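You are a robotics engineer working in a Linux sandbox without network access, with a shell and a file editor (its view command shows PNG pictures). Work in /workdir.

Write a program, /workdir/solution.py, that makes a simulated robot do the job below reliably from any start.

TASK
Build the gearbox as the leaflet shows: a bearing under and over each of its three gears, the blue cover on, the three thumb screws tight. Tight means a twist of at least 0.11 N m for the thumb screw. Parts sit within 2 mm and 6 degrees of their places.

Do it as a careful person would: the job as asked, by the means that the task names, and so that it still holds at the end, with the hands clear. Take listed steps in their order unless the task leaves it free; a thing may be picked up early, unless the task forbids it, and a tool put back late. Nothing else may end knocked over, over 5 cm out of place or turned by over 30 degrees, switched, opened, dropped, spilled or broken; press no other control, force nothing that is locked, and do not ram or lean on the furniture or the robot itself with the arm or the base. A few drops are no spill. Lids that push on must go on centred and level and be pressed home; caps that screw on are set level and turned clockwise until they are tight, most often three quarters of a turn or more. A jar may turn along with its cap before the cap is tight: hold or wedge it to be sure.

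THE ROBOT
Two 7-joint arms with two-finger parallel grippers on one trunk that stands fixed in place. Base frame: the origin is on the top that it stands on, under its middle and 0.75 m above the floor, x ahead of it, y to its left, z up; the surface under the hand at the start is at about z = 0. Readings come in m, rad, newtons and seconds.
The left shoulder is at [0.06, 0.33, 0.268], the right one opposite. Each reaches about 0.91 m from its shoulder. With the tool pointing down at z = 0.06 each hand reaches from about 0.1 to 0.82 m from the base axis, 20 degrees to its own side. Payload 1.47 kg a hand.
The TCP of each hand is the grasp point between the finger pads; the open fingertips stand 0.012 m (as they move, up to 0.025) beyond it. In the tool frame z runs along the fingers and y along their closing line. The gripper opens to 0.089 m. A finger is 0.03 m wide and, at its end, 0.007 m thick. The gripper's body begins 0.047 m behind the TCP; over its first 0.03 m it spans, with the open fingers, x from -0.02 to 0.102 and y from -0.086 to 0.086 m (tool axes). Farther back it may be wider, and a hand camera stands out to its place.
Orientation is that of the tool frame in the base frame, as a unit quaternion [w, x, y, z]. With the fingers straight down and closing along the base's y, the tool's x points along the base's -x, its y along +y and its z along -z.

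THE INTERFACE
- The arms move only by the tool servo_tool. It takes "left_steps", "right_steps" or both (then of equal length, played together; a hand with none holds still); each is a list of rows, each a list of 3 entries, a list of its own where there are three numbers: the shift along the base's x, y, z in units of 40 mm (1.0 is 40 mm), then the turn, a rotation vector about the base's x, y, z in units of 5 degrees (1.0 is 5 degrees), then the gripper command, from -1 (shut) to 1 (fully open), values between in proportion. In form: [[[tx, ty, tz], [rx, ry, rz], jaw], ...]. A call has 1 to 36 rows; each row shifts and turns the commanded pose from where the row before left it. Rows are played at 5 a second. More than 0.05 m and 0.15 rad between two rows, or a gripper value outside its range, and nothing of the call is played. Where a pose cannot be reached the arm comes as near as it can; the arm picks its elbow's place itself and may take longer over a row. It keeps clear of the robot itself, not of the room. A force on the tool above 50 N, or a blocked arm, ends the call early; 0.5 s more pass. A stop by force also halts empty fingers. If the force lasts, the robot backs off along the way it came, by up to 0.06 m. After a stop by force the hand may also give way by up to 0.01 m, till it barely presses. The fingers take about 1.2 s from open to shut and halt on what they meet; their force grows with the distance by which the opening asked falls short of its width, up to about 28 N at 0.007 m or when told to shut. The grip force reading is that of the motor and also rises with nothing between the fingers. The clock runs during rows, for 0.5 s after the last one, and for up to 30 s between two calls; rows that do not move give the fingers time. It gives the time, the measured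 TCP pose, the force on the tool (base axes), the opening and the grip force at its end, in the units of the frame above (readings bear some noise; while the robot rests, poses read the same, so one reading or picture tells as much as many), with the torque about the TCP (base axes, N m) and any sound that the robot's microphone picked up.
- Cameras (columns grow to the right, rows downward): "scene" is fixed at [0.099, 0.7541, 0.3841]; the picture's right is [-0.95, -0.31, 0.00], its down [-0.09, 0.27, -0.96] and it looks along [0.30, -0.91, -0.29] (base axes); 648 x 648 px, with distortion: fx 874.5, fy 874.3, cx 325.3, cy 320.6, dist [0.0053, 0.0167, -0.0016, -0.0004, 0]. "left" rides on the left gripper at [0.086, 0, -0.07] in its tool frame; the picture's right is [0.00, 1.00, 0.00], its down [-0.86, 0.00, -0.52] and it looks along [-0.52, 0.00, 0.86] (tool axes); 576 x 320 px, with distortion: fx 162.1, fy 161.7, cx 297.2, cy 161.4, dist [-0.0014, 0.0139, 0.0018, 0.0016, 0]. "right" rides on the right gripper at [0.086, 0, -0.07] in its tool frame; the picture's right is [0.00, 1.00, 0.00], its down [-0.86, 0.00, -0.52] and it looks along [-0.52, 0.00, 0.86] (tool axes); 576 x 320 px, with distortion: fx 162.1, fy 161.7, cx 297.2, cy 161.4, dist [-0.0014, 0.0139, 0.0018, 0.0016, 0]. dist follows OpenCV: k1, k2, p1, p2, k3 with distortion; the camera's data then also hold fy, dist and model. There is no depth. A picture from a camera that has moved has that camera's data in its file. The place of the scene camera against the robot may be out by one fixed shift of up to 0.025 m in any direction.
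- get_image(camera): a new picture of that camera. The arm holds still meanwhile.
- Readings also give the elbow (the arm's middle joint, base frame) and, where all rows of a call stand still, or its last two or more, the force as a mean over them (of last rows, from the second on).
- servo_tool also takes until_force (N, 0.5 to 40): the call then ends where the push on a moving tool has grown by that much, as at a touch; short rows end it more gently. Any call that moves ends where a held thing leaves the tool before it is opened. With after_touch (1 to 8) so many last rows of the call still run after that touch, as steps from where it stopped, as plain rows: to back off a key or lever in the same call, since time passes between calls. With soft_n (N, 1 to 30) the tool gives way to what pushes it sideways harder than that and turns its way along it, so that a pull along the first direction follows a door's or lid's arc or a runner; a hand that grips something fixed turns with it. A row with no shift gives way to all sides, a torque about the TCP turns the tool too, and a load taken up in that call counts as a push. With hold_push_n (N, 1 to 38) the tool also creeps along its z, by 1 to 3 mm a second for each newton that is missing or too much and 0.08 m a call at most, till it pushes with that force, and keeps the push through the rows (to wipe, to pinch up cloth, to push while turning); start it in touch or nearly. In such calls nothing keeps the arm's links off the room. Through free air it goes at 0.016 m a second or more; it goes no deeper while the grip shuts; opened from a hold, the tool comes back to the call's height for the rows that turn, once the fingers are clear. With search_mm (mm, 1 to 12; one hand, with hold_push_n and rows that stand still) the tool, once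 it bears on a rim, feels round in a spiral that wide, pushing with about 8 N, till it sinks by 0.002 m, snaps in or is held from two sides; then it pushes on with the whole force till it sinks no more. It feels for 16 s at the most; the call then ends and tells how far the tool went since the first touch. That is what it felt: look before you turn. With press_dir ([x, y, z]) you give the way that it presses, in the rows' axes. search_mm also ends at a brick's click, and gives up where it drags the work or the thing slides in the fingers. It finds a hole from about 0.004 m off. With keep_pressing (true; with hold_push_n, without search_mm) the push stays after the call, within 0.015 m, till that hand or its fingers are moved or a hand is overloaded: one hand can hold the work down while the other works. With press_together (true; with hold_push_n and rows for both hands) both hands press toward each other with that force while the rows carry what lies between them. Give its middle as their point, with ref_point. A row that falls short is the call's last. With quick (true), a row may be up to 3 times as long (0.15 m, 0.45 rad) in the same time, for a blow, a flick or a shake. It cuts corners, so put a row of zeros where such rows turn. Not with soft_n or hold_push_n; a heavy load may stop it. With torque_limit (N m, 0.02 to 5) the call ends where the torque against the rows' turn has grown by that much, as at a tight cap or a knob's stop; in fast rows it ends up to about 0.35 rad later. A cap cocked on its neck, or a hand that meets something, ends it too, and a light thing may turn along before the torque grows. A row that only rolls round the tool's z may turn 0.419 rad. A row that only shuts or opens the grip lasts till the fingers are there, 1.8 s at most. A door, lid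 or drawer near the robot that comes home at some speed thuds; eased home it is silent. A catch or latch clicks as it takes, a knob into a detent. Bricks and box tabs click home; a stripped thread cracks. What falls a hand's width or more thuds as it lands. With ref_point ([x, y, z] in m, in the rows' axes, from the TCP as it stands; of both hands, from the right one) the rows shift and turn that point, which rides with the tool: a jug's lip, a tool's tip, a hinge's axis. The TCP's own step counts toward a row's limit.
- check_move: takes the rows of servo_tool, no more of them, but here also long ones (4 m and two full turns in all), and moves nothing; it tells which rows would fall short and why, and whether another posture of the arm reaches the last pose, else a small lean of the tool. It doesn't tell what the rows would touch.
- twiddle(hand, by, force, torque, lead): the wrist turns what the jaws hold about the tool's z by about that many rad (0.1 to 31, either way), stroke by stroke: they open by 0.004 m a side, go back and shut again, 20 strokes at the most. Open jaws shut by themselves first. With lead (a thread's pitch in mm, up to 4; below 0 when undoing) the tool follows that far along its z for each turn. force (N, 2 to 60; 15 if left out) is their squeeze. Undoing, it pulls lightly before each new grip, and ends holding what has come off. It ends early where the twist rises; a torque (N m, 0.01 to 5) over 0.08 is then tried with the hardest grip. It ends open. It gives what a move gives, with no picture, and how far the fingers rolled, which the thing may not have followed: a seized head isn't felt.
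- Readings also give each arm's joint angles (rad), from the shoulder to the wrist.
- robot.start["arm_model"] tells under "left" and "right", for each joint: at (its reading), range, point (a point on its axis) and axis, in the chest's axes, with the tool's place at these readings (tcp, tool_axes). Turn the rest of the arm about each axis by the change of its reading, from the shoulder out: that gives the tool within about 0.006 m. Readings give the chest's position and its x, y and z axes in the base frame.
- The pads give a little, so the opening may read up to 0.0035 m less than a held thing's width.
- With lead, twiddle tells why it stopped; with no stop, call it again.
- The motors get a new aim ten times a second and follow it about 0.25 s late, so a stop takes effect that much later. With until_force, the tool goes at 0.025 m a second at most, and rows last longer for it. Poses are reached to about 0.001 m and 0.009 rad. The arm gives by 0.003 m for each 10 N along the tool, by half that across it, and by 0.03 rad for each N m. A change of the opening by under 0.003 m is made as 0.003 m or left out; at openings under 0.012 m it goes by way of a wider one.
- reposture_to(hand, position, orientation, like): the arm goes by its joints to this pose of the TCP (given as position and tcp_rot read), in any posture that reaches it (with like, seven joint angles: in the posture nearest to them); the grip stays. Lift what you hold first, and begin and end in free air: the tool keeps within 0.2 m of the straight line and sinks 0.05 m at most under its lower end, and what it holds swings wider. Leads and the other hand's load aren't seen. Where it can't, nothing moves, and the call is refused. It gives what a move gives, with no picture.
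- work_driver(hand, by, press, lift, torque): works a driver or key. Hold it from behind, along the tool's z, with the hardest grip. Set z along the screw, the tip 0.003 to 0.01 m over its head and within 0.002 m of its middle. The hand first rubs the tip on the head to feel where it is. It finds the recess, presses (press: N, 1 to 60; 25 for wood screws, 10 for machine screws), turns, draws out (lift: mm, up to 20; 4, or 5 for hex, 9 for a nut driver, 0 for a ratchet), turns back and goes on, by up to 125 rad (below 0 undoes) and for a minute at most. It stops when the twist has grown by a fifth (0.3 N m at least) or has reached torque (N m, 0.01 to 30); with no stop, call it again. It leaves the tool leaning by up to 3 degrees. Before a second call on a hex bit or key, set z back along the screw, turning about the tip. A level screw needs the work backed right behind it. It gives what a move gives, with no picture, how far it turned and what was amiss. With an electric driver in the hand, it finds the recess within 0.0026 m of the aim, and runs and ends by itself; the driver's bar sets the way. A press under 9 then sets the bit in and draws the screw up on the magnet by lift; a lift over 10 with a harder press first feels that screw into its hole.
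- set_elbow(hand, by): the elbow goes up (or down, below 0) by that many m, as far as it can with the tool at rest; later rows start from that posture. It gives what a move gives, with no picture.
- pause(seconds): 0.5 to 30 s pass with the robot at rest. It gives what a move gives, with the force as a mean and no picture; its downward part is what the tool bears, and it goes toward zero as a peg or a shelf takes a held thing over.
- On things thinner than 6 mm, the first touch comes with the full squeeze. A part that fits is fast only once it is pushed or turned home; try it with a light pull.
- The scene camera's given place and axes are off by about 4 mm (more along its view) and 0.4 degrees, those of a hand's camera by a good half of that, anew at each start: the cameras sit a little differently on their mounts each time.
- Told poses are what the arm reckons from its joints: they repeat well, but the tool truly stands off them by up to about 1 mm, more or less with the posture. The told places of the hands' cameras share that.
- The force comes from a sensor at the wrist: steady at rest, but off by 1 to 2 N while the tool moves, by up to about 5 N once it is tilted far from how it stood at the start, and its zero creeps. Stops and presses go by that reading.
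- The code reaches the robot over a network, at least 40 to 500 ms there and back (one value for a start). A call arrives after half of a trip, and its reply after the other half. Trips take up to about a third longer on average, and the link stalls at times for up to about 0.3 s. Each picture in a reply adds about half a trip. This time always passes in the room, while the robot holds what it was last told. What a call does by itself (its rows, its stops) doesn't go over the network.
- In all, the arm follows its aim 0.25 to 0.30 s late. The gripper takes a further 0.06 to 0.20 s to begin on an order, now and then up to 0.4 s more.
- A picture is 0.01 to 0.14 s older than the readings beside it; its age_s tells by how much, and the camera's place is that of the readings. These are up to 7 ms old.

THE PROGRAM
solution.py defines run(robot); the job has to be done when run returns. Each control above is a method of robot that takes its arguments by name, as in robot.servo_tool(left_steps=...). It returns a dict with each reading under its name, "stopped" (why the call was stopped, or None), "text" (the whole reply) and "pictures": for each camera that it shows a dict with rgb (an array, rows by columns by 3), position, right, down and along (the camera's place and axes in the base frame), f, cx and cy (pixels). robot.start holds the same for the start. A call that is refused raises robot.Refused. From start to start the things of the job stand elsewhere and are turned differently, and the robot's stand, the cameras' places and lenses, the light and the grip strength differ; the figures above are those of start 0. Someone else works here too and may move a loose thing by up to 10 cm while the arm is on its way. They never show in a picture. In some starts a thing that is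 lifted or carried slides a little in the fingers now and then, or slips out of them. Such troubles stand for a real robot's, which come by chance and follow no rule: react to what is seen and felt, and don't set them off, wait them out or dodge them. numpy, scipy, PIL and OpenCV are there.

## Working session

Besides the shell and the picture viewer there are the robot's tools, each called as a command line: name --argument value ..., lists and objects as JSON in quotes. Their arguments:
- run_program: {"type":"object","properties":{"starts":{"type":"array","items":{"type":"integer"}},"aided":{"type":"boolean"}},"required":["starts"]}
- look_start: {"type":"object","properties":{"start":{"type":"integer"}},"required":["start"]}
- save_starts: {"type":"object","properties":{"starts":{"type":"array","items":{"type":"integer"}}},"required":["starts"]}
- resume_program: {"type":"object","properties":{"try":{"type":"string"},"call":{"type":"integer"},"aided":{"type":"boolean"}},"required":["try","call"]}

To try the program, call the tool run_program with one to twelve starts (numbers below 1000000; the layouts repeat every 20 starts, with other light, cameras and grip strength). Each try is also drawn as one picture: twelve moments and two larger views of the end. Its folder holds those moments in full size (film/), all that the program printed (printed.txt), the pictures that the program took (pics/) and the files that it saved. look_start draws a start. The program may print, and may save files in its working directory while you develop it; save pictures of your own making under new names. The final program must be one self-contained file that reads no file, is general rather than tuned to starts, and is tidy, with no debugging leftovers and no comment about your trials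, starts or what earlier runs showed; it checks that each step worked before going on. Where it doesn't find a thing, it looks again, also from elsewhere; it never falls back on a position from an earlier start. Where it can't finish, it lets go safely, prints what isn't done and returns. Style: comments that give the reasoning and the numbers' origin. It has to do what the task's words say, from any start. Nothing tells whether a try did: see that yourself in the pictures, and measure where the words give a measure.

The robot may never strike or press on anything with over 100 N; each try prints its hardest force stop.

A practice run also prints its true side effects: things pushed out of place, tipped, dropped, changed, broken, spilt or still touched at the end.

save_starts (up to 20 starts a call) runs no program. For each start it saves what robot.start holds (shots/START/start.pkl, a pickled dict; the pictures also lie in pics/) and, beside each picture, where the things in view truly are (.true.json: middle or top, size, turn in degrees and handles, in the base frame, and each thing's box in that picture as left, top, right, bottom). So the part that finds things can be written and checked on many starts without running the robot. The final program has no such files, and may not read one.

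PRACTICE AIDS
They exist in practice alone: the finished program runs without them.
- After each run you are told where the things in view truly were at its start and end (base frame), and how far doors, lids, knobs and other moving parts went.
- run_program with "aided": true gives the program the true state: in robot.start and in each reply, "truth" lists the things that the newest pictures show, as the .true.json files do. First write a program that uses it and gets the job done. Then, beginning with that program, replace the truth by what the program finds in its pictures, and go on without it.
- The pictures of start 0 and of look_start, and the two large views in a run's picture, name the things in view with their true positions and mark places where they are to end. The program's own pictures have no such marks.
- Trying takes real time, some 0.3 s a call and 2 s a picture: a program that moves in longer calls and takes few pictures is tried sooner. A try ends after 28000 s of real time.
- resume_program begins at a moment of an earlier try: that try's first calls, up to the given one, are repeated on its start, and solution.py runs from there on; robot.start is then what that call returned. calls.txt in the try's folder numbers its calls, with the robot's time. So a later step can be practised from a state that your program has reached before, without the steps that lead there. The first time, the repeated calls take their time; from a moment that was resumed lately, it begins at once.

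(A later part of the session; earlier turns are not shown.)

```bash
cd /workdir && cat src/30_vision.py src/40_room.py
```

```text
# --------------------------------------------------------------------------------- vision

def greenish(rgb):
    """Where a picture shows the mat.  Ratios of the colours do not change with the light."""
    r, g, b = np.log(cv2.GaussianBlur(rgb.astype(np.float32), (0, 0), 0.8) + 4).transpose(2, 0, 1)
    return (g - r > 0.12) & (g - b > 0.04) & (g - b < 1.1 * (g - r))


def as_complex(pairs):
    return np.ascontiguousarray(pairs, np.float32).view(np.complex64)[..., 0]


def as_pairs(numbers):
    return numbers[..., None].view(np.float32)


def eighth(doubled):
    """Which of eight directions an edge has, from its doubled angle."""
    return np.round(np.angle(doubled) * 4 / np.pi).astype(int) % 8


def sample(image, uv):
    """The image's values at any array of pixel places; 0 outside it."""
    count = uv.size // 2
    rows = np.zeros((count // 1024 + 1, 1024, 2), np.float32)  # remap takes 32767 a side at most
    rows.reshape(-1, 2)[:count] = uv.reshape(-1, 2)
    values = cv2.remap(image, rows, None, cv2.INTER_LINEAR)
    return values.reshape(-1, *image.shape[2:])[:count].reshape(uv.shape[:-1] + image.shape[2:])


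def told_camera(picture):
    """The camera's pose in the base frame, as the robot tells it."""
    axes = np.array([picture["right"], picture["down"], picture["along"]]).T
    return Pose(np.multiply(picture["position"], 1000), Rotation.from_matrix(axes).as_matrix())


class View:
    """A picture, the pose of its camera, and the maps that are worked out from it."""

    def __init__(self, picture, pose):
        self.rgb, self.pose = picture["rgb"], pose
        self.focal = np.array([picture["f"], picture.get("fy", picture["f"])])
        self.centre = np.array([picture["cx"], picture["cy"]])
        self.lens = np.array(picture.get("dist", np.zeros(5)), float)
        self.free = np.zeros(self.rgb.shape[:2], np.float32)  # 1 where nothing is in the way
        self.free[3:-3, 3:-3] = 1
        self.relief = None                                    # things that may hide others
        self.known = np.zeros((8, *self.free.shape), np.uint8)  # their edges, by direction
        self.novel = np.ones_like(self.free)                  # 0 where the picture shows such an edge
        self.registered = False
        # In the logarithm an edge is as strong in shade as in light; 25 keeps grain in the
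        # darkest parts from counting as edges.
        tone = cv2.GaussianBlur(np.log(self.rgb.astype(np.float32) + 25), (0, 0), 0.6)
        # Changes of hue count for more than changes of brightness, which glints and shadows make too.
        stressed = tone + 2 * (tone - tone.mean(2, keepdims=True))
        self.slopes = [cv2.Scharr(stressed, -1, dx, 1 - dx, scale=1 / 32) for dx in (1, 0)]
        gx, gy = self.slopes
        xx, yy, xy = (cv2.GaussianBlur(np.mean(m, 2), (0, 0), 0.7) for m in (gx * gx, gy * gy, gx * gy))
        self.faint = max(0.03, 2.5 * float(np.sqrt(np.median(xx + yy))))
        # Edge directions as doubled angles: length 1 on a clear edge and 0 on an even surface.
        edges = np.dstack([xx - yy, 2 * xy]) / (xx + yy + self.faint ** 2)[..., None]
        self.edges = as_complex(cv2.GaussianBlur(edges, (0, 0), 0.8))

    def project(self, points):
        q = (np.asarray(points) - self.pose.p) @ self.pose.R
        depth = np.maximum(q[..., 2], 1e-3)
        x, y = np.clip(q[..., 0] / depth, -4, 4), np.clip(q[..., 1] / depth, -4, 4)
        k1, k2, p1, p2, k3 = self.lens
        r2 = x * x + y * y
        gain = 1 + r2 * (k1 + r2 * (k2 + r2 * k3))
        bent = np.stack([x * gain + 2 * p1 * x * y + p2 * (r2 + 2 * x * x),
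                         y * gain + 2 * p2 * x * y + p1 * (r2 + 2 * y * y)], -1)
        return np.where((r2 < 6)[..., None], bent * self.focal + self.centre, -100)

    def sees(self, points):
        return sample(self.free, self.project(points)) > 0.99

    def hide(self, points, margin=2):
        """Marks what lies behind a convex thing as not seen."""
        uv = self.project(points)
        uv = uv[uv[:, 0] != -100]
        if len(uv) > 2:
            hull = cv2.convexHull(np.round(uv).astype(np.int32))
            cv2.fillConvexPoly(self.free, hull, 0)
            cv2.polylines(self.free, [hull], True, 0, 2 * margin + 1)

    def discount(self, things):
        """Keeps the edges of known things from passing for another's.  Edges that cross them still count."""
        uv, along = (np.concatenate(m) for m in zip(*(self.showing(thing.shape, thing.pose)[1:] for thing in things)))
        strokes = np.round(8 * np.stack([uv - 1.3 * along, uv + 1.3 * along], 1)).astype(np.int32)
        self.known = np.zeros_like(self.known)
        for index, layer in enumerate(self.known):
            parallel = (as_complex(unit(along)) ** 2 * np.exp(-0.25j * np.pi * index)).real > 0.7
            cv2.polylines(layer, strokes[parallel], False, 1, 2, shift=3)
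        unknown = 1 - np.take_along_axis(self.known, eighth(-self.edges)[None], 0)[0]
        self.novel = self.novel * unknown

    def ridges(self):
        """For x and for y: how much brighter the mat is than beside it, at 0.5 mm steps along
        that axis in each 10 mm strip, and where the mat shows at all."""
        xs, ys = (np.arange(-h, h + 0.1, 0.5) for h in BOARD_HALF)
        uv = self.project(np.stack(np.broadcast_arrays(xs[:, None], ys, MAT), -1)).astype(np.float32)
        mat = cv2.erode(greenish(self.rgb) * self.free, np.ones((3, 3)))
        grey = np.log(self.rgb.astype(np.float32).mean(2) + 4)
        grey, mat = cv2.remap(grey, uv, None, cv2.INTER_CUBIC), cv2.remap(mat, uv, None, cv2.INTER_LINEAR)
        for image, clear in ((grey, mat > 0.9), (grey.T, mat.T > 0.9)):
            strips = (len(image), -1, 20)
            profile = image[:, :-1].reshape(strips)[:, :, 3:18].mean(2)
            yield (ndimage.gaussian_filter1d(profile, 1.3, 0) - ndimage.gaussian_filter1d(profile, 3, 0),
                   ndimage.minimum_filter1d(clear[:, :-1].reshape(strips).all(2), 17, 0))

    def grid_offset(self):
        """By how much the grid appears shifted, up to 25 mm: every fifth line is a bolder one."""
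        offset = np.zeros(3)
        for axis, (ridge, clear) in enumerate(self.ridges()):
            phase = (np.arange(len(ridge)) - int(2 * BOARD_HALF[axis])) % 100
            folded = np.bincount(phase, np.sum(ridge * clear, 1)) / (np.bincount(phase, clear.sum(1)) + 5)
            offset[axis] = wrap(3.6 * np.argmax(folded + np.tile(folded.reshape(5, 20).mean(0), 5))) / 7.2
        return offset

    def grid_lines(self, reach):
        """Each visible 10 mm piece of a grid line: its axis, its true place, where it appears."""
        found, n = [], round(reach * 2)
        for axis, (ridge, clear) in enumerate(self.ridges()):
            lines = np.arange(20, len(ridge) - 19, 20)
            window = ridge[lines[:, None] + np.arange(-n, n + 1)]
            best = window.argmax(1)
            i, j = np.nonzero(clear[lines] & (best > 0) & (best < 2 * n) & (window.max(1) > 0.003))
            k = best[i, j]
            place = lines[i] / 2 - BOARD_HALF[axis]
            appears = np.full((len(i), 3), MAT)
            appears[:, axis] = place + (k - n + peak_offset(*(window[i, k + d, j] for d in (-1, 0, 1)))) / 2
            appears[:, 1 - axis] = j * 10 + 5 - BOARD_HALF[1 - axis]
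            found.append((np.full(len(i), axis), place, appears))
        return [np.concatenate(column) for column in zip(*found)]

    def align(self, prior, reaches):
        """Moves the camera until the grid lines fall in place.  Gives how many pieces of line then
        lie where they should, or 0 if that is not most of them."""
        expected = self.pose
        for reach in reaches:
            axis, place, appears = self.grid_lines(reach)
            if min(np.sum(axis == 0), np.sum(axis == 1)) < 30:
                return 0
            across, ray, row = np.eye(3)[axis], appears - self.pose.p, np.arange(len(axis))
            pixel = 1 / np.linalg.norm(self.project(appears + across) - self.project(appears), axis=1)
            sigma = np.hypot(0.2 * pixel, 0.15)
            slide = across - Z * (ray[row, axis] / ray[:, 2])[:, None]
            J = np.hstack([slide, np.cross(ray, slide)]) / sigma[:, None]
            miss = (place - appears[row, axis]) / sigma
            step = robust_step(J, miss, 0.2, prior, self.pose.step_from(expected), max(2, 1.2 * reach))
            self.pose = self.pose.nudged(step)
        matched = abs(miss - J @ step) < 1.2
        return matched.sum() * (matched.mean() > 0.5)

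    def register(self, rough):
        """Corrects the camera's pose by the grid.  It is known to 1.5 mm beforehand, or, if `rough`,
        not even to within one square; a wrong height then puts the far lines out of step, so
        several heights are tried."""
        expected, trials = self.pose, [(0, self.pose)]
        for rise in (0, -3, 3, -6, 6) if rough else (0,):
            self.pose = expected.moved(Z * rise)
            if rough:
                self.pose = self.pose.moved(-self.grid_offset())
            matched = self.align(stiffness(5, 0.8), (4.5, 3.5, 2, 2)) if rough else self.align(stiffness(1.5, 0.25), (3.5, 2))
            trials.append((matched, self.pose))
        matched, self.pose = max(trials, key=lambda trial: trial[0])
        self.registered = bool(matched)
        return self.registered

    def outline(self, shape, p, R):
        """A shape's edge points, their pixels, 1 mm along the edge in pixels, and which show."""
        points, tangents, seen = shape.outline(p, R, self.pose.p)
        uv = self.project(points)
        return points, uv, (self.project(points + 0.2 * tangents) - uv) * 5, seen

    def showing(self, shape, pose):
        """The same for one pose, and only for the points that lie in the picture and are not hidden."""
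        points, uv, along, seen = self.outline(shape, pose.p[None], pose.R[None])
        seen &= np.all((uv > 0) & (uv < self.free.shape[::-1]), -1) & (abs(along).max(-1) < 20)
        if self.relief:
            seen &= ~self.relief.hides(points[0], self.pose.p)
        return points[seen], uv[seen], along[seen]

    def probe(self, shape, pose, offsets):
        """For each visible edge point: its place, its normal, whether no known edge runs there, and,
        at each offset across it (in pixels), how steeply the picture changes and how clearly that
        is an edge of the right direction (-1 to 1)."""
        points, uv, along = self.showing(shape, pose)
        free = sample(self.free, uv) > 0.99
        points, uv, along = points[free], uv[free], along[free]
        column, row = np.round(uv).astype(int).T
        novel = self.known[eighth(as_complex(along) ** 2), row, column] == 0
        normals = unit(along[:, ::-1] * (-1, 1))
        probes = uv[:, None] + normals[:, None] * np.reshape(offsets, (-1, 1))
        # Three samples a third of a gear tooth apart smooth the teeth away.
        gx, gy = (sum(sample(g, probes + k * along[:, None]) for k in (-1.05, 0, 1.05)) / 3 for g in self.slopes)
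        nx, ny = normals.T[..., None, None]
        across, lengthwise = np.mean((gx * nx + gy * ny) ** 2, 2), np.mean((gx * ny - gy * nx) ** 2, 2)
        return points, normals, novel, np.sqrt(across), (across - lengthwise) / (across + lengthwise + self.faint ** 2)


def agreement(shape, pose, views):
    """How well the pictures' edges follow the outline: 0 by chance, toward 1 on the part."""
    probes = [view.probe(shape, pose, [0]) for view in views]
    clear = np.concatenate([[]] + [clear[novel, 0] for _, _, novel, _, clear in probes])
    return float(clear.sum() / max(len(clear), 30))


def likeness(shape, pose, views):
    """The agreement, but no more than twice that of the stretches that run across the main
    direction: a few long straight edges would otherwise pass for a part seen from its side."""
    crossing = [[]]
    for view in views:
        _, normals, _, _, clear = view.probe(shape, pose, [0])
        direction = as_complex(normals) ** 2
        main = direction @ np.maximum(clear[:, 0], 0)
        crossing.append(clear[(direction * np.conj(main)).real < 0, 0])
    crossing = np.concatenate(crossing)
    return min(agreement(shape, pose, views), 2 * float(crossing.sum()) / max(len(crossing), 15))


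def fit(shape, pose, views, shift, tilt, axes=np.eye(3)):
    """The pose near the given one that lays the outline best on the pictures' edges.

    shift (mm) and tilt (degrees) say how far off the pose may be, along and about `axes`.
    Polished parts are full of glints that would trap a nearest-edge fit, so steps are drawn at
    random, and their spread is narrowed round the best ones.
    """
    pivot, random = Pose(shape.middle), np.random.default_rng(0)
    now = first = pose @ pivot
    sigma = np.r_[np.broadcast_to(shift, 3), np.radians(np.broadcast_to(tilt, 3))]
    basis = np.kron(np.eye(2), axes) * sigma
    offsets = np.arange(-7, 7.1, 0.25)
    done = np.zeros(6)
    for spread in (1.0, 0.25):
        J, merit = [np.zeros((0, 6))], [np.zeros((0, len(offsets)))]
        for view in views:
            points, normals, novel, slope, clear = view.probe(shape, now @ pivot.inverse(), offsets)
            crest = slope / (ndimage.maximum_filter1d(slope, 9, 1) + 1e-6)
            merit.append(np.maximum(clear, 0) * slope ** 0.3 * crest ** 3 * (0.4 + 0.6 * novel[:, None]))
            moves = view.project(points + 0.1 * np.eye(3)[:, None]) - view.project(points)
            pull = 10 * np.sum(moves * normals, 2).T
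            J.append(np.hstack([pull, np.cross(points - now.p, pull)]))
        J, merit = np.vstack(J) @ basis, np.vstack(merit).astype(np.float32)
        mean, scatter = np.zeros(6), spread * np.eye(6)
        for _ in range(7 if len(J) else 0):
            steps = mean + random.standard_normal((500, 6)) @ scatter.T
            places = np.dstack(np.broadcast_arrays(4 * (steps @ J.T - offsets[0]), np.arange(len(J))))
            score = sample(merit, places).sum(1) - 0.4 * np.sum((done + steps) ** 2, 1)
            best = steps[np.argsort(-score)[:25]]
            mean, scatter = best.mean(0), np.linalg.cholesky(1.3 * np.cov(best.T) + 1e-8 * np.eye(6))
        done += mean
        now = first.nudged(basis @ done)
    return now @ pivot.inverse()

# ------------------------------------------------------------------------------- the room

class Thing:
    """A part and where it was last seen."""

    def __init__(self, shape, pose, score=1.0):
        self.shape, self.pose, self.score = shape, pose, score
        self.failed = []   # hand poses in which taking it did not work
        self.dragged = []  # bearings toward which it has been dragged

    @property
    def middle(self):
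        return self.pose(self.shape.middle)

    @property
    def tilt(self):
        """How far it is from standing the right way up."""
        tilt = angle_between(self.pose.axis, Z)
        return min(tilt, 180 - tilt) if self.shape.reversible else tilt

    def rests_level(self):
        return min(abs(self.tilt - rest) for rest in self.shape.rests) < 3


def ground(points):
    """The height of the board or the table under points."""
    return MAT * np.all(abs(np.asarray(points)[..., :2]) <= BOARD_HALF, -1)


def fixtures(places, steps, bore=0):
    return [Thing(Turned("fixture", steps, bore), Pose((*place, MAT))) for place in places]


# What is fixed to the board: the posts with their pins, the pegs round the housing and the rims
# of its pockets, three sleeves and three rings.
FIXTURES = (fixtures(SMALL_POSTS, [(7.5, 0, 8), (4.7, 8, 11)]) + fixtures(LARGE_POSTS, [(10, 0, 8), (7.2, 8, 11)])
            + fixtures([(s * x, y) for s in (-1, 1) for x, y in ((35.6, 28), (25.3, 53), (21, -56))], [(4, 0, 8)])
            + fixtures([TOP_SEAT, IDLER_SEAT], [(10.8, 3, 7)], 9.7) + fixtures([DIFF_SEAT], [(13.3, 3, 7)], 12.2)
            + fixtures(SLEEVES, [(6.5, 0, SLEEVE_TOP - MAT)], 2.3) + fixtures([(0, 135)], [(11.5, 0, 5)], 7.6)
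            + fixtures([(85, 135)], [(9, 0, 5)], 5.2) + fixtures([(-15, 205)], [(9, 0, 7)], 5.2))


def blocks_of(things):
    return [thing.pose(block) for thing in things for block in thing.shape.blocks]


class Relief:
    """The height of whatever stands at each place, in 1 mm cells, to keep the hands off it."""

    CORNER, SIZE = np.array([-520, -800]), (1100, 1600)

    def __init__(self, things):
        x, y = np.arange(self.SIZE[0])[:, None] + self.CORNER[0], np.arange(self.SIZE[1]) + self.CORNER[1]
        # The leaflet leans back from a foot 20 mm behind the board; there is a bin to the left
        # and a wall to the right.
        self.heights = np.float32(np.clip((x - 160) / 0.728, 0, 270)) * (abs(y) < 270)
        self.heights[(y > 420) & (x > -165)] = 115
        self.heights[:, y < -635] = 900
        for block in [PLANK] + blocks_of(FIXTURES + things):
            self.add(block)
        self.widened = {}
        self.turned = [thing for thing in FIXTURES + things if isinstance(thing.shape, Turned)]

    def add(self, block):
        cells = np.clip(np.round(block[:, :2] - self.CORNER), 0, np.subtract(self.SIZE, 1)).astype(np.int32)
        low, high = cells.min(0), cells.max(0) + 1
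        patch = np.zeros(high - low, np.float32)
        cv2.fillConvexPoly(patch, cv2.convexHull((cells - low)[:, ::-1].copy()), float(block[:, 2].max()))
        window = self.heights[low[0]:high[0], low[1]:high[1]]
        np.maximum(window, patch, out=window)

    def headroom(self, points, margin):
        """How far the points are above everything that lies within `margin` mm to their side."""
        if margin not in self.widened:
            disc = cv2.getStructuringElement(cv2.MORPH_ELLIPSE, (2 * margin + 1,) * 2)
            self.widened[margin] = cv2.dilate(self.heights, disc)
        cells = np.round(points[..., 1::-1] - self.CORNER[::-1])
        return (points[..., 2] - sample(self.widened[margin], cells)).min(-1)

    def clash(self, thing):
        """The share of a thing that would lie inside one of the round things here."""
        flesh = thing.pose(thing.shape.flesh)
        return max([0] + [other.shape.contains(other.pose.inverse()(flesh), -0.5).mean() for other in self.turned
                          if np.linalg.norm(other.middle - thing.middle) < 30])

    def hides(self, points, eye):
        """Which of the points have something between them and the eye."""
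        rays = points[:, None] + unit(eye - points)[:, None] * np.reshape((2, 4, 7, 11, 16, 22, 29, 37), (-1, 1))
        return self.headroom(rays, 0) < -0.5


@functools.lru_cache(None)
def hand_points(opening):
    """Points all over the fingers, and all over the rest of the hand, in the tool frame."""
    return (np.concatenate([box(*b, spacing=4) for b in finger_boxes(opening)]),
            np.concatenate([box(*b, spacing=14) for b in hand_boxes(opening)]))
```

```bash
cd /workdir && cat src/50_arm.py
```

```text
# -------------------------------------------------------------------------------- the arms

FULLY_OPEN = 88.7
TRAVEL_GAP = 10          # mm kept from everything on the way, beside and below
TALLEST_PART = 56        # less the gap, this still clears a top shaft that stands on the board
ALL_BUT_THIRD = np.arange(7) != 2


def upright_hand(yaw):
    """Fingers down, with the camera looking toward the bearing `yaw`."""
    return turn(Z, yaw) @ HAND_DOWN


def lean_and_yaw(R):
    """A hand's orientation as a lean from straight down (a rotation vector) and a yaw."""
    lean = swing(-Z, R[:, 2])
    return rotation_vector(lean), bearing_of(-lean.T @ R[:, 0])


def straight(start, goal, pace=35.0):
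    """Poses along a line, no farther apart than a row of servo_tool may be."""
    step = goal.step_from(start)
    count = int(max(np.linalg.norm(step[:3]) / pace, np.linalg.norm(step[3:]) / 0.13)) + 1
    return [start.nudged(step * (i + 1) / count) for i in range(count)]


def aloft(pose):
    """The pose raised until the hand may sink by 50 mm, as in a change of posture, and touch nothing."""
    return pose.moved(Z * max(0.0, 125 - pose(np.concatenate(hand_points(0)))[:, 2].min()))


BALL = np.concatenate([on_circle(np.arange(0, 360, 45)) * np.cos(a) - Z * np.sin(a) for a in (0, 0.5, 1, np.pi / 2)])


class Joints:
    """An arm's chain of joints in the base frame, to foresee where its links will be."""

    def __init__(self, start, side):
        model, chest = start["arm_model"][side], np.multiply(start["chest position"], 1000)
        self.at, self.range = np.array(model["at"]), np.array(model["range"])
        self.points, self.axes = np.multiply(model["point"], 1000) + chest, unit(np.array(model["axis"]))
        self.tool = Pose(np.multiply(model["tcp"], 1000) + chest,
                         Rotation.from_matrix(np.transpose(model["tool_axes"])).as_matrix())

    def posture(self, angles):
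        """A point on each joint's axis, the axes, and the tool's pose."""
        link, points, axes = Pose(), [], []
        turns = Rotation.from_rotvec(self.axes * (angles - self.at)[:, None]).as_matrix()
        for point, axis, R in zip(self.points, self.axes, turns):
            points.append(link(point)), axes.append(link.R @ axis)
            link = link @ Pose(point - R @ point, R)
        return np.array(points), np.array(axes), link @ self.tool

    def toward(self, angles, goal, steps=3, moving=1):
        """Like the robot, it reaches a nearby pose with the least motion of the (moving) joints."""
        for _ in range(steps):
            points, axes, tool = self.posture(angles)
            J = np.vstack([np.cross(axes, tool.p - points).T, axes.T]) * moving
            step = J.T @ np.linalg.solve(J @ J.T + 1e-6 * np.eye(6), goal.step_from(tool))
            angles = angles + step / max(1, 2 * abs(step).max())
        return angles

    def unwound(self, angles):
        """The posture that holds the tool in the same pose with the third joint at 0."""
        seed = np.r_[angles[0] + angles[2], 0, 0, angles[3], 0, angles[5:]]
        return self.toward(seed, self.posture(angles)[2], 20, ALL_BUT_THIRD)

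    def underside(self, angles):
        """Points round the forearm and the wrist, which are about 130 mm thick, and round the
        elbow, which bulges out by as much to the side."""
        points, axes, _ = self.posture(angles)
        forearm = points[5] + np.outer((0, 70, 140, 210, 280), unit(axes[4] * (axes[4] @ (points[3] - points[5]))))
        centres = np.r_[forearm, points[3] + np.outer((-55, 55), axes[3]), points[6:]]
        return (centres[:, None] + BALL * np.reshape((85, 75, 65, 65, 65, 80, 80, 60), (-1, 1, 1))).reshape(-1, 3)


class Arm:
    """One arm with its gripper and its camera.  Its poses are given in the board's frame."""

    def __init__(self, robot, side):
        self.robot, self.side, self.sign = robot, side, 1 if side == "left" else -1
        self.frame = Pose()        # the robot's base as seen from the board
        self.error = np.zeros(6)   # by how much the arm's own reckoning is out just here
        self.height_error = 0.0    # the part of that which a touch has shown
        self.asked = FULLY_OPEN    # the opening last asked for
        self.load = None           # the Thing in the fingers, with its pose in the tool frame
        self.grip = None           # the Grip that holds it
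        self.gripped = 0.0         # the opening at which the fingers closed on it
        self.read(robot.start)
        self.mount = self.told.inverse() @ told_camera(robot.start["pictures"][side])
        self.joints = Joints(robot.start, side)
        self.foot = self.joints.points[0] * (1, 1, 0)
        self.columns = self.foot * np.array([(1, 1, 1), (1, -1, 1), (0, 0, 0)])  # both feet and the trunk

    def read(self, reply):
        w, *xyz = reply[self.side + "_tcp_rot"]
        self.told = Pose(np.multiply(reply[self.side + "_position"], 1000),
                         Rotation.from_quat([*xyz, w]).as_matrix())
        self.opening = 1000 * reply[self.side + "_gripper_width"]
        self.angles = np.array(reply[self.side + "_joint angles"])
        self.twist = reply[self.side + "_torque"][2]  # against a clockwise turn, seen from above
        self.reply = reply
        return reply["stopped"]

    @property
    def pose(self):
        return (self.frame @ self.told).nudged(self.error)

    def snap(self):
        view = View(self.robot.get_image(camera=self.side)["pictures"][self.side], self.pose @ self.mount)
        for corners in finger_boxes(self.opening) + hand_boxes(self.opening)[:5]:
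            view.hide(self.pose(box(*corners)))
        for (x, y, _), radius in zip(self.columns, (68, 68, 90)):  # bolts there look like parts
            view.hide(self.frame(np.r_[ring(x, y, radius, 0), ring(x, y, radius, 60)]))
        return view

    def pose_in(self, view):
        return view.pose @ self.mount.inverse()

    def look(self, rough=False):
        """Takes a picture, and corrects the hand's pose by the grid in it.  The height is left
        alone: the arm reckons that to 0.3 mm, the camera only to 1 mm."""
        view = self.snap()
        if view.register(rough):
            self.error = self.pose_in(view).step_from(self.frame @ self.told)
            self.error[2] = self.height_error
        return view

    def rows(self, poses, opening):
        jaw = float(np.clip(2 * opening / FULLY_OPEN - 1, -1, 1))
        steps = [b.step_from(a).reshape(2, 3) @ self.frame.R for a, b in zip([self.pose] + poses, poses)]
        return [[(shift / 40).tolist(), (np.degrees(spin) / 5).tolist(), jaw] for shift, spin in steps]

    def play(self, poses, opening=None, **options):
        """Moves through the poses, one row each; gives the reason if the robot stopped early."""
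        if opening is not None:
            self.asked = opening
        rows = self.rows(poses, self.asked)
        for i in range(0, len(rows), 36):
            stopped = self.read(self.robot.servo_tool(**{self.side + "_steps": rows[i:i + 36]}, **options))
            if self.load and self.asked == 0:
                self.check_hold(stopped)
            if stopped:
                return stopped
        return None

    def check_hold(self, stopped):
        """Raises a Setback if the fingers no longer hold their load as they took it."""
        name = self.load.shape.name
        if "left the tool" in str(stopped) or self.opening < 2:
            self.load = None
            raise Setback("the %s slipped out of the fingers" % name)
        if abs(self.opening - self.gripped) > 1.5:
            self.gripped = self.opening
            self.load.pose = self.load.pose.moved(Z * 10)  # most likely down to a thinner stretch
            raise Setback("the %s has slid in the fingers" % name)

    def foresee(self, poses, relief, angles):
        """Whether the joints allow this way, with the elbow high and the links clear of things."""
        base = self.frame.inverse()
        for pose in poses:
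            before, angles = angles, self.joints.toward(angles, base @ pose)
            spare = np.minimum(angles - self.joints.range[:, 0], self.joints.range[:, 1] - angles)
            if (np.any((spare < 0.06) & (abs(angles) > abs(before))) or abs(angles - before).max() > 0.45
                    or self.joints.posture(angles)[0][3, 2] < 370
                    or relief.headroom(self.frame(self.joints.underside(angles)), TRAVEL_GAP) < TRAVEL_GAP):
                return False
        return True

    def allowed(self, poses):
        """Asks the robot, which knows its own body; it takes 36 rows, so they are thinned out."""
        rows = self.rows(poses[::-1][::len(poses) // 36 + 1][::-1], self.asked)
        return "fall short" not in self.robot.check_move(**{self.side + "_steps": rows})["text"]

    def can_follow(self, poses, relief):
        return self.foresee(poses, relief, self.angles) and self.allowed(poses)

    def suits(self, way, relief):
        """Whether the joints would allow a way, if the arm came down to its start unwound."""
        angles, base, high = self.joints.unwound(self.angles), self.frame.inverse(), aloft(way[0])
        for pose in self.sweep(self.pose, high):
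            angles = self.joints.toward(angles, base @ pose, moving=ALL_BUT_THIRD)
        return self.foresee(straight(high, way[0]) + way[1:], relief, angles)

    def unwind(self):
        """With the upper arm near upright the first and third joints drift apart as the arm swings,
        until the elbow stands out to the side or a joint meets its limit.  This takes that back."""
        if abs(self.angles[2]) > 0.3 and aloft(self.pose).p[2] < self.pose.p[2] + 10:
            *xyz, w = Rotation.from_matrix(self.told.R).as_quat().tolist()
            try:
                self.read(self.robot.reposture_to(hand=self.side, position=(self.told.p / 1000).tolist(),
                                                  orientation=[w, *xyz], like=self.joints.unwound(self.angles).tolist()))
            except self.robot.Refused:
                self.read(self.robot.set_elbow(hand=self.side, by=0.2))

    def fly(self, goal, relief, opening):
        """Brings the empty hand high over a pose, and unwinds the arm every few rows on the way."""
        if aloft(self.pose).p[2] > self.pose.p[2] + 3:
            self.play(straight(self.pose, aloft(self.pose), 25.0))
        self.unwind()
        way = self.route(self.pose, aloft(goal), relief, FULLY_OPEN, None)
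        for piece in (way[i:i + 12] for i in range(0, len(way), 12)):
            if not self.allowed(piece) or self.play(piece, opening) or np.linalg.norm(piece[-1].p - self.pose.p) > 12:
                return False
            self.unwind()
        return True

    def go_aloft(self, goal, relief, opening=None):
        """The same, but close to the robot the hand has no room to turn: it may do that over the board."""
        detour = Pose(R=self.pose.R), Pose(R=goal.R), goal
        return self.fly(goal, relief, opening) or all(self.fly(pose, relief, opening) for pose in detour)

    def stage(self, way, relief, opening):
        """Goes high over the start of a way; gives whether the arm can follow it from there."""
        return (self.go_aloft(way[0], relief, opening)
                and self.can_follow(straight(self.pose, way[0]) + way[1:], relief))

    def reach(self, goal, relief, opening):
        """Brings the empty hand to a pose if the arm can follow; gives whether it got there."""
        near = abs(self.angles[2]) < 0.6 and abs(wrap(self.azimuth(goal.p) - self.azimuth(self.pose.p))) < 30
        way = self.route(self.pose, goal, relief, max(opening, self.opening), None)
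        possible = (near and self.can_follow(way, relief)
                    or self.suits([goal], relief) and self.stage([goal], relief, opening))
        return possible and self.travel(goal, relief, opening)

    def set_opening(self, opening):
        self.play([self.pose] * 3, opening)

    def shift(self, by, pace=12.0):
        return self.play(straight(self.pose, self.pose.moved(by), pace))

    def settle(self, goal, within=0.3):
        """Friction in the joints leaves each move about 0.5 mm out; small steps take that up."""
        for _ in range(4):
            miss = goal.step_from(self.pose)
            if np.linalg.norm(miss[:2]) < within and abs(miss[2]) < 2 * within \
                    and np.degrees(np.linalg.norm(miss[3:])) < 1.2 * within:
                break
            self.play(straight(self.pose, goal, 8.0) + [goal])

    def polar(self, pose):
        """Reach, azimuth, height, lean and wrist turn; the wrist cannot pass through 0 or 360."""
        out = pose.p - self.frame(self.foot)
        azimuth = bearing_of(out)
        lean, yaw = lean_and_yaw(pose.R)
        here = np.allclose(pose.p, self.pose.p)
        middle = 180 + here * self.sign * np.degrees(self.angles[6])
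        return np.r_[np.linalg.norm(out[:2]), azimuth, pose.p[2], lean, middle + wrap(yaw - azimuth - middle)]

    def sweep(self, start, goal):
        """Poses from start to goal as the arm swings round its foot, never in toward it."""
        a, b = self.polar(start), self.polar(goal)
        span = abs(b - a)
        travel = np.linalg.norm([span[0], np.radians(span[1]) * max(a[0], b[0]), span[2]])
        spin = np.hypot(abs((b - a)[[1, 6]].sum()), np.degrees(np.linalg.norm(span[3:6])))
        count = int(max(travel / 35, spin / 7.3)) + 1
        return [Pose(self.frame(self.foot) * (1, 1, 0) + on_circle(c[1]) * c[0] + Z * c[2],
                     Rotation.from_rotvec(c[3:6]).as_matrix() @ upright_hand(c[1] + c[6]))
                for c in np.linspace(a, b, count + 1)]

    def route(self, start, goal, relief, opening, load):
        """Up, across and down, as low as the things on the way allow: a part that slips out
        of the fingers then does not fall far."""
        across = self.sweep(start, goal)
        points = np.concatenate([*hand_points(round(opening)), *([load.pose(load.shape.skin)] if load else [])])
        fine = [p for a, b in zip(across, across[1:]) for p in straight(a, b, 15.0)]
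        room = min(relief.headroom(p(points), TRAVEL_GAP) for p in [start] + fine)
        if np.linalg.norm((goal.p - start.p)[:2]) > 60:  # something may have been put in the way
            room = min(room, min(p(points)[:, 2].min() for p in (start, goal)) - TALLEST_PART)
        lift = Z * np.clip(TRAVEL_GAP - room, 0, 200)
        across = [p.moved(lift) for p in across]
        if lift[2] < 1:
            return straight(start, across[1], 45.0) + across[2:] + [goal]
        # The arm trails its rows by 0.3 s; a repeated pose lets it catch up at the corners.
        return (straight(start, across[0], 20.0) + across + [across[-1]]
                + straight(across[-1], goal, 15.0) + [goal])

    def travel(self, goal, relief, opening=None):
        """Goes to a pose in free air; gives whether it got there."""
        widest = self.opening if opening is None else max(self.opening, opening)
        stopped = self.play(self.route(self.pose, goal, relief, widest, self.load), opening)
        miss = goal.step_from(self.pose)
        return not stopped and np.linalg.norm(miss[:3]) < 5 and np.linalg.norm(miss[3:]) < 0.05

    def feel_down(self, depth, force=3.0, pace=1.0):
        """Sinks by `pace` mm a row, slowly enough to stop gently; gives whether it touched."""
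        return bool(self.play(straight(self.pose, self.pose.moved(-Z * depth), pace), until_force=force))

    def press_down(self, force, along=np.zeros(3), **options):
        way = [self.pose] + straight(self.pose, self.pose.moved(along), 3.0)
        self.play(way, press_dir=(-Z @ self.frame.R).tolist(), hold_push_n=force, **options)

    def azimuth(self, point):
        return bearing_of(point - self.frame(self.foot))

    def station(self, x, y, z, yaw):
        """A pose with the fingers down, given in the base frame for the left arm, mirrored for the right."""
        return self.frame @ Pose((x, y * self.sign, z), upright_hand(yaw * self.sign))

    def parking(self):
        """A pose beside the board: on the left high above the bin, on the right short of the wall."""
        return self.station(330, 470 if self.sign > 0 else min(470, 440 + self.frame.p[1]), 330, -90)
```

```bash
cd /workdir && cat src/60_finding.py src/65_grips.py
```

```text
# ---------------------------------------------------------------------- finding the parts

def without(views, blocks):
    """Copies of the views in which the given convex blocks are blanked out."""
    copies = [copy.copy(view) for view in views]
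    for view in copies:
        view.free = view.free.copy()
        for block in blocks:
            view.hide(block, 1)
    return copies


def behind(views, things):
    """Copies of the views that leave out whatever the known things hide."""
    copies, relief = without(views, []), Relief(things)
    for view in copies:
        view.relief = relief
    return copies


def among(views, things):
    """Copies of the views in which to look for something that may lie on or against known things."""
    copies = behind(views, things)
    for view in copies:
        view.discount(things + FIXTURES + [Thing(BOARD, Pose())])
    return copies


def nearest_views(views, point, count):
    showing = [view for view in views if view.sees(point + 10 * np.r_[np.eye(3), -np.eye(3)]).mean() > 0.4]
    return sorted(showing, key=lambda view: np.linalg.norm(view.pose.p - point))[:count]


def table_cells(height):
    """The bench top between the robot and the leaflet in 2 mm cells, `height` above it."""
    cells = np.stack(np.broadcast_arrays(np.arange(-300.0, 158, 2)[:, None], np.arange(-470.0, 420, 2), 0), -1)
    cells[..., 2] = ground(cells) + height
    return cells


def consensus(views, maps, cells):
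    """For each cell the lower median of the maps' values, over the near views that show it."""
    values = []
    for view, image in zip(views, maps):
        uv = view.project(cells)
        shown = (sample(view.free, uv) > 0.99) & (np.linalg.norm(cells - view.pose.p, axis=-1) < 340)
        values.append(np.where(shown, sample(image, uv), np.float32(np.inf)))
    values = np.sort(values, 0)
    count = np.isfinite(values).sum(0)
    return np.where(count > 1, np.take_along_axis(values, np.maximum(count - 1, 0)[None] // 2, 0)[0], 0)


def corners(view):
    """High where edges run in several directions, as on a part; low on grain and on long edges."""
    gx, gy = (g * (view.free * view.novel)[..., None] for g in view.slopes)
    xx, yy, xy = (cv2.GaussianBlur(np.mean(m, 2), (0, 0), 3.5) for m in (gx * gx, gy * gy, gx * gy))
    return np.sqrt(np.maximum((xx + yy) / 2 - np.hypot((xx - yy) / 2, xy), 0))


def spots(views, near, count):
    """Places at which something stands out in most pictures, the clearest first."""
    maps, found = [corners(view) for view in views], []
    for height in (7, 23):  # most parts lie low, but of a polished shaft only the top shows
        cells = table_cells(height)
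        strength = cv2.GaussianBlur(consensus(views, maps, cells).astype(np.float32), (0, 0), 1.5)
        peaks = (strength == ndimage.maximum_filter(strength, 11)) & (strength > 0.012)
        if near is not None:
            peaks &= np.linalg.norm(cells[..., :2] - near[:2], axis=-1) < 170
        found += zip(strength[peaks], cells[peaks])
    places = []
    for _, place in sorted(found, key=lambda f: -f[0]):
        if all(np.linalg.norm((place - other)[:2]) > 8 for other in places):
            places.append(place)
    return places[:count]


def leanings(tilts):
    """Rotations that tip the z axis by each of the tilts, toward bearings about 15 degrees apart."""
    return np.array([turn(on_circle(heading), tilt) for tilt in tilts
                     for heading in np.linspace(0, 360, max(1, round(24 * np.sin(np.radians(tilt)))), endpoint=False)])


def search(shape, spot, turns, views, relief, span, keep, step=2.0):
    """Rests the shape in each turn at each place near the spot; gives the best few."""
    if len(turns) > 64:  # in portions, to spare memory
        return best_of([thing for half in np.array_split(turns, 2)
                        for thing in search(shape, spot, half, views, relief, span, keep, step)], keep)
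    ticks = np.arange(-span, span + 0.1, step)
    places = np.array([(spot[0] + x, spot[1] + y, 0) for x in ticks for y in ticks if np.hypot(x, y) <= span + 1])
    skin = (shape.skin[::len(shape.skin) // 80 + 1] - shape.middle) @ turns.transpose(0, 2, 1)
    middles = places - Z * relief.headroom(places[:, None] + skin[:, None], 0)[..., None]
    centred = middles[:, len(places) // 2]
    total, count = 0, 30
    for view in views:
        # So near the spot, moving the shape only shifts its outline in the picture.
        _, uv, along, seen = view.outline(shape, centred - turns @ shape.middle, turns)
        shown = np.argsort(~seen, 1, kind="stable")[:, :seen.sum(1).max()]
        uv, along = (np.take_along_axis(as_complex(m), shown, 1) for m in (uv, unit(along) * seen[..., None]))
        shifts = as_complex(view.project(middles) - view.project(centred)[:, None])
        edges = sample(as_pairs(view.edges * view.free * (0.4 + 0.6 * view.novel)), as_pairs(uv[:, None] + shifts[:, :, None]))
        total = total - (as_complex(edges) @ np.conj(along * along)[..., None])[..., 0].real
        count = count + seen.sum(1, keepdims=True)
    score = total / count
    best = score.argmax(1)
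    return [Thing(shape, Pose(middles[i, best[i]] - turns[i] @ shape.middle, turns[i]), score[i, best[i]])
            for i in np.argsort(-score.max(1))[:keep]]


def propped(skin, relief):
    """Whether there is anything but level ground for a part to lie on or lean against."""
    lowest = skin[skin[:, 2].argmin()]
    return relief.headroom(skin * (1, 1, 0) + Z * max(ground(lowest) + 1.5, lowest[2] - 2.5), 3) < 0


def refine(shape, pose, views, relief):
    """Fits the pose freely.  If the part may then rest on something level, its height and tilt are
    known exactly, and the rest is fitted again with that.  A pose that nothing holds up is doubted,
    and one that runs through something solid even more."""
    pose = fit(shape, pose, views, 1.5, 4)
    free = Thing(shape, pose, likeness(shape, pose, views) * (1.0 if propped(pose(shape.skin), relief) else 0.7))
    tilt, guesses = angle_between(pose.axis, Z), [free]
    for rest in (rest for rest in shape.rests if abs(rest - tilt) < 25):
        R = swing(pose.axis, Z) @ pose.R if shape is COVER else turn(Z, bearing_of(pose.axis)) @ turn(Y, rest)
        flat = Pose(free.middle, R) @ Pose(-shape.middle)
        skin = flat(shape.skin)
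        for sunk in {round(ground(free.middle) - skin[:, 2].min(), 2), round(-relief.headroom(skin, 0), 2)}:
            if abs(sunk) < 6:
                resting = fit(shape, flat.moved(Z * sunk), views, (1.5, 1.5, 0), (0, 0, 4))
                guesses.append(Thing(shape, resting, likeness(shape, resting, views)))
    for guess in guesses:
        guess.score *= 0.5 if relief.clash(guess) > 0.12 else 1
    return max(guesses, key=lambda thing: thing.score * (0.88 if thing is free else 1))


def best_of(things, count):
    return sorted(things, key=lambda thing: -thing.score)[:count]


NUDGES = np.array([turn(X, a) @ turn(Y, b) for a in (-6, 0, 6) for b in (-6, 0, 6)])


def rough_places(shape, spot, turns, views, relief, span):
    """A coarse search, and a fine one round each of its best results."""
    poses = [search(shape, rough.middle, rough.pose.R @ NUDGES, views, relief, 4, 1, 1.0)[0].pose
             for rough in search(shape, spot, turns, views, relief, span, 4)]
    return best_of([Thing(shape, pose, likeness(shape, pose, views)) for pose in poses], 4)


def locate(shape, spot, turns, views, relief, span):
    return best_of([refine(shape, rough.pose, views, relief)
                    for rough in rough_places(shape, spot, turns, views, relief, span)], 1)[0]


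def find_cover(views, relief):
    """The cover is the one large blue thing; its long axis leaves two ways round to try."""
    cells = table_cells(COVER_TOP)
    tones = (np.log(view.rgb.astype(np.float32) + 25).transpose(2, 0, 1) for view in views)
    blue = [np.float32(np.minimum(b - r - 0.2, b - g) > 0.12) for r, g, b in tones]
    labels, count = ndimage.label(consensus(views, blue, cells) > 0.5)
    sizes = np.bincount(labels.ravel(), minlength=2)[1:]
    if sizes.max() < 500:  # a third of its top
        return None
    patch = cells[labels == 1 + sizes.argmax()]
    spot = patch.mean(0)
    heading = bearing_of(np.linalg.svd(patch[:, :2] - spot[:2], full_matrices=False)[2][0])
    spins = turn(Z, heading + np.add.outer((-90, 90), (-8, -4, 0, 4, 8)).ravel())
    near = nearest_views(views, spot, 6)
    turns = (leanings((0, 10, 20, 30))[:, None] @ spins).reshape(-1, 3, 3)
    return locate(COVER, spot, turns, near, relief, 10)


ANY_TURN = leanings((0, 20, 40, 70, 90, 110, 140, 160, 180))
RECOGNISED = 0.42     # parts score 0.5 to 0.8, and the best chance likenesses about 0.35
FAINT = 0.27          # from afar, a dark part on a dark ground scores no better than those
CLEAR_BEARING = 0.6   # a bare post or gear scores up to 0.55 as a bearing, one with a bearing on it over 0.65


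def recognise(views, wanted, known, mistaken, near):
    """Finds the wanted shapes (a list, with repeats) among what is not known already, nor known
    to be a mistake; with `near`, only round that place."""
    wanted, found = list(wanted), []

    def take(thing):
        if thing and thing.shape in wanted and thing.score > FAINT and all(
                np.linalg.norm(thing.middle - other.middle) > 9
                for other in known + found + [other for other in mistaken if other.shape is thing.shape]):
            wanted.remove(thing.shape)
            found.append(thing)

    for shape, posts in ((SMALL_BEARING, SMALL_POSTS), (LARGE_BEARING, LARGE_POSTS)):
        guesses = []
        for post in posts if shape in wanted else ():
            close = nearest_views(views, np.array([*post, POST_TOP]), 5)
            pose = fit(shape, Pose((*post, POST_TOP)), close, (0.5, 0.5, 0), 0)
            guesses.append(Thing(shape, pose, agreement(shape, pose, close)))
        for guess in best_of(guesses, None):
            take(guess.score > CLEAR_BEARING and guess)
    if COVER in wanted:
        take(find_cover(views, Relief(known + found)))
    # Clear cases first: once they are blanked out, the faint ones have less to compete with.
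    # Most parts lie in the open, but one that fell may lie on or against something.
    # What is missing from the whole bench has to be somewhere, so there the faintest trace counts.
    rounds = [(0.6, True), (0.5, True), (0.55, False), (RECOGNISED, True), (RECOGNISED, False)]
    for least, in_the_open in rounds + [(FAINT, False)] * (near is None):
        shapes = [shape for shape in dict.fromkeys(wanted) if shape is not COVER]
        if not shapes:
            break
        clear = without(among(views, known + found), blocks_of(FIXTURES + known + found) if in_the_open else [])
        relief, places = Relief(known + found), spots(clear, near, 16 if in_the_open else 28)
        if least <= RECOGNISED and not in_the_open:  # what lies on a known thing may not stand out from it
            places += spots(views, near, 30)
        places = [(spot, nearest_views(clear, spot, 6)) for spot in places]
        guesses = []
        for shape in shapes:
            span = 8 + shape.radius // 3 + shape.length // 8
            rough = [rough_places(shape, spot, ANY_TURN, close, relief, span)[0]
                     for spot, close in places if len(close) > 1]
            guesses += [refine(shape, guess.pose, nearest_views(clear, guess.middle, 6), relief)
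                        for guess in best_of(rough, 2 + 2 * wanted.count(shape))]
        earlier = len(found)
        for guess in best_of(guesses, None):
            # What a better guess has explained no longer counts for this one.
            close = without(nearest_views(clear, guess.middle, 6), blocks_of(found[earlier:]))
            if guess.score > least and np.mean([v.sees(guess.pose(guess.shape.skin)) for v in close] or 0) > 0.35:
                take(guess)
    return found

# ---------------------------------------------------------------------------------- grips

class Grip:
    """A way to hold a part: across `width`, with the point `at` of the part lying `aside` from the
    pads' middle and `depth` above their ends, and the hand pitched and spun against the part.
    An endwise grip closes along the part's axis."""

    def __init__(self, width, at, depth, aside=0.0, pitch=0.0, spin=0.0, endwise=False):
        self.width, self.at, self.endwise, self.cost = width, np.array(at, float), endwise, 3.0 * endwise
        R = turn(Y, pitch) @ HAND_DOWN @ turn(Z, -spin) @ turn(X, 90 * endwise)
        self.held = Pose((aside, 0, fingertip(width) - depth), R) @ Pose(-self.at)

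    def tool(self, pose, spin=0.0):
        """The hand's pose on a part at `pose`; at spin 0 it closes along the part's y."""
        return pose @ Pose(R=turn(Z, spin)) @ self.held.inverse()

    def opening(self, gap):
        return max(self.width + 2 * gap, 14.0)  # below 12 mm the gripper opens wide first


# The stretches by which each part can be taken: width between the pads, from, to.  The pads
# close on a gear's pitch circle.
BANDS = {SMALL_BEARING: [(19, 0, 7)], LARGE_BEARING: [(24, 0, 7)], IDLER_GEAR: [(27, 0, 10)],
         IDLER_SHAFT: [(9.6, 14, 24), (9.6, 7, 17)], DIFF_GEAR: [(14.6, 17, 33), (49, 7, 17)],
         TOP_SHAFT: [(9.6, 17, 29), (6.4, 29, 44), (19, 7, 17)], SCREW: [(16, 26, 36), (4, 3, 14)]}


@functools.lru_cache(None)
def any_grips(shape):
    """Grips at all pitches, out to the pads' corners, that get a firm hold of a stretch.  They
    come in families of one stretch and pitch, the firmest of each first."""
    if shape is COVER:
        return [[Grip(14, (0, 1.2, 32), 11.5, spin=spin)] for spin in (90, -90)]
    families = []
    for (width, low, high), pitch in itertools.product(BANDS[shape], range(-165, 181, 15)):
        family = []
        for aside, depth in itertools.product((-12, -10, -7, 0, 7, 10, 12), (1, 2.5, 4, 5.5, 8)):
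            grip = Grip(width, Z * (low + high) / 2, depth, aside, pitch)
            line = grip.held(Z * np.arange(low, high, 0.25)[:, None])
            bearing = 0.25 * np.sum((abs(line[:, 0]) < 14.2) & (line[:, 2] < fingertip(width) - 0.8))
            fingers = grip.held.inverse()(hand_points(round(width + 4))[0])
            if bearing > (3.4 if pitch % 180 == 0 else 4.5) and not shape.contains(fingers, 0.8).any():
                grip.cost = 3.5 - 0.3 * min(bearing, 10) - 0.05 * depth
                family.append(grip)
        families.append(sorted(family, key=lambda grip: grip.cost))
    # Where there is no room beside a part that lies or stands on edge, there may be at its ends.
    for spin in (0, 180):
        families.append([Grip(shape.length, shape.middle, depth, aside, spin=spin, endwise=True)
                         for depth in (5, 2.5, 0)[:2 + shape.reversible] for aside in (0, -10, 10)])
    return families


def level_spin(pose):
    """The spin at which the fingers close along a level line."""
    return bearing_of(pose.R[2, :2]) if angle_between(pose.axis, Z) % 180 > 1 else -bearing_of(pose.R[:, 0])


def approach(tool):
    """Downward, as far as that keeps the pads in their planes."""
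    return unit(-Z + tool.R[:, 1] * tool.R[2, 1])


def hand_room(tool, opening, relief):
    """How well a hand fits among the things about it: 0 (not), 1 (just) or 2 (with ease)."""
    fingers, rest = (tool(points) for points in hand_points(round(opening)))
    if abs(tool.R[2, 1]) > 0.1:  # it does not come straight down
        fingers, rest = (p - approach(tool) * np.reshape((0, 10, 20), (-1, 1, 1)) for p in (fingers, rest))
    if relief.headroom(fingers, 1).min() < 0.9 or relief.headroom(rest, 5).min() < 4:
        return 0
    return 1 + (relief.headroom(fingers, 4).min() > 0.9 and relief.headroom(rest, 12).min() > 10)


OUT_OF_REACH = 50
HAND_HULL = np.concatenate([box(*b, spacing=45) for b in finger_boxes(40) + hand_boxes(40)[4:7]])


def strain(arm, tool):
    """How far a pose is from those that suit the arm: 0 if it is easy, about 8 at its limits."""
    tool = arm.frame.inverse() @ tool
    wrist = tool(-Z * 247) * (1, 1, 0)  # the wrist's bend lies 247 mm behind the TCP
    reach, from_other, _ = np.linalg.norm(wrist - arm.columns, axis=1)
    twist = abs(wrap(lean_and_yaw(tool.R)[1] - bearing_of(wrist - arm.foot) - 180))
    # Depending on how they are turned, the robot holds the wrist up to 175 mm off the other arm's
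    # foot, and the hand up to 80 mm off either foot and 95 mm off the trunk.
    hand = np.linalg.norm(tool(HAND_HULL)[:, None] * (1, 1, 0) - arm.columns, axis=2) - (80, 80, 95)
    room = np.array([from_other - 175, hand.min()])
    return ((max(0, 280 - reach) / 30) ** 2 + (max(0, reach - 560) / 52) ** 2 + (max(0, twist - 110) / 22) ** 2
            + np.sum((np.maximum(20 - room, 0) / 9) ** 2) + OUT_OF_REACH * (room.min() < -28 or not 170 < reach < 710))
```

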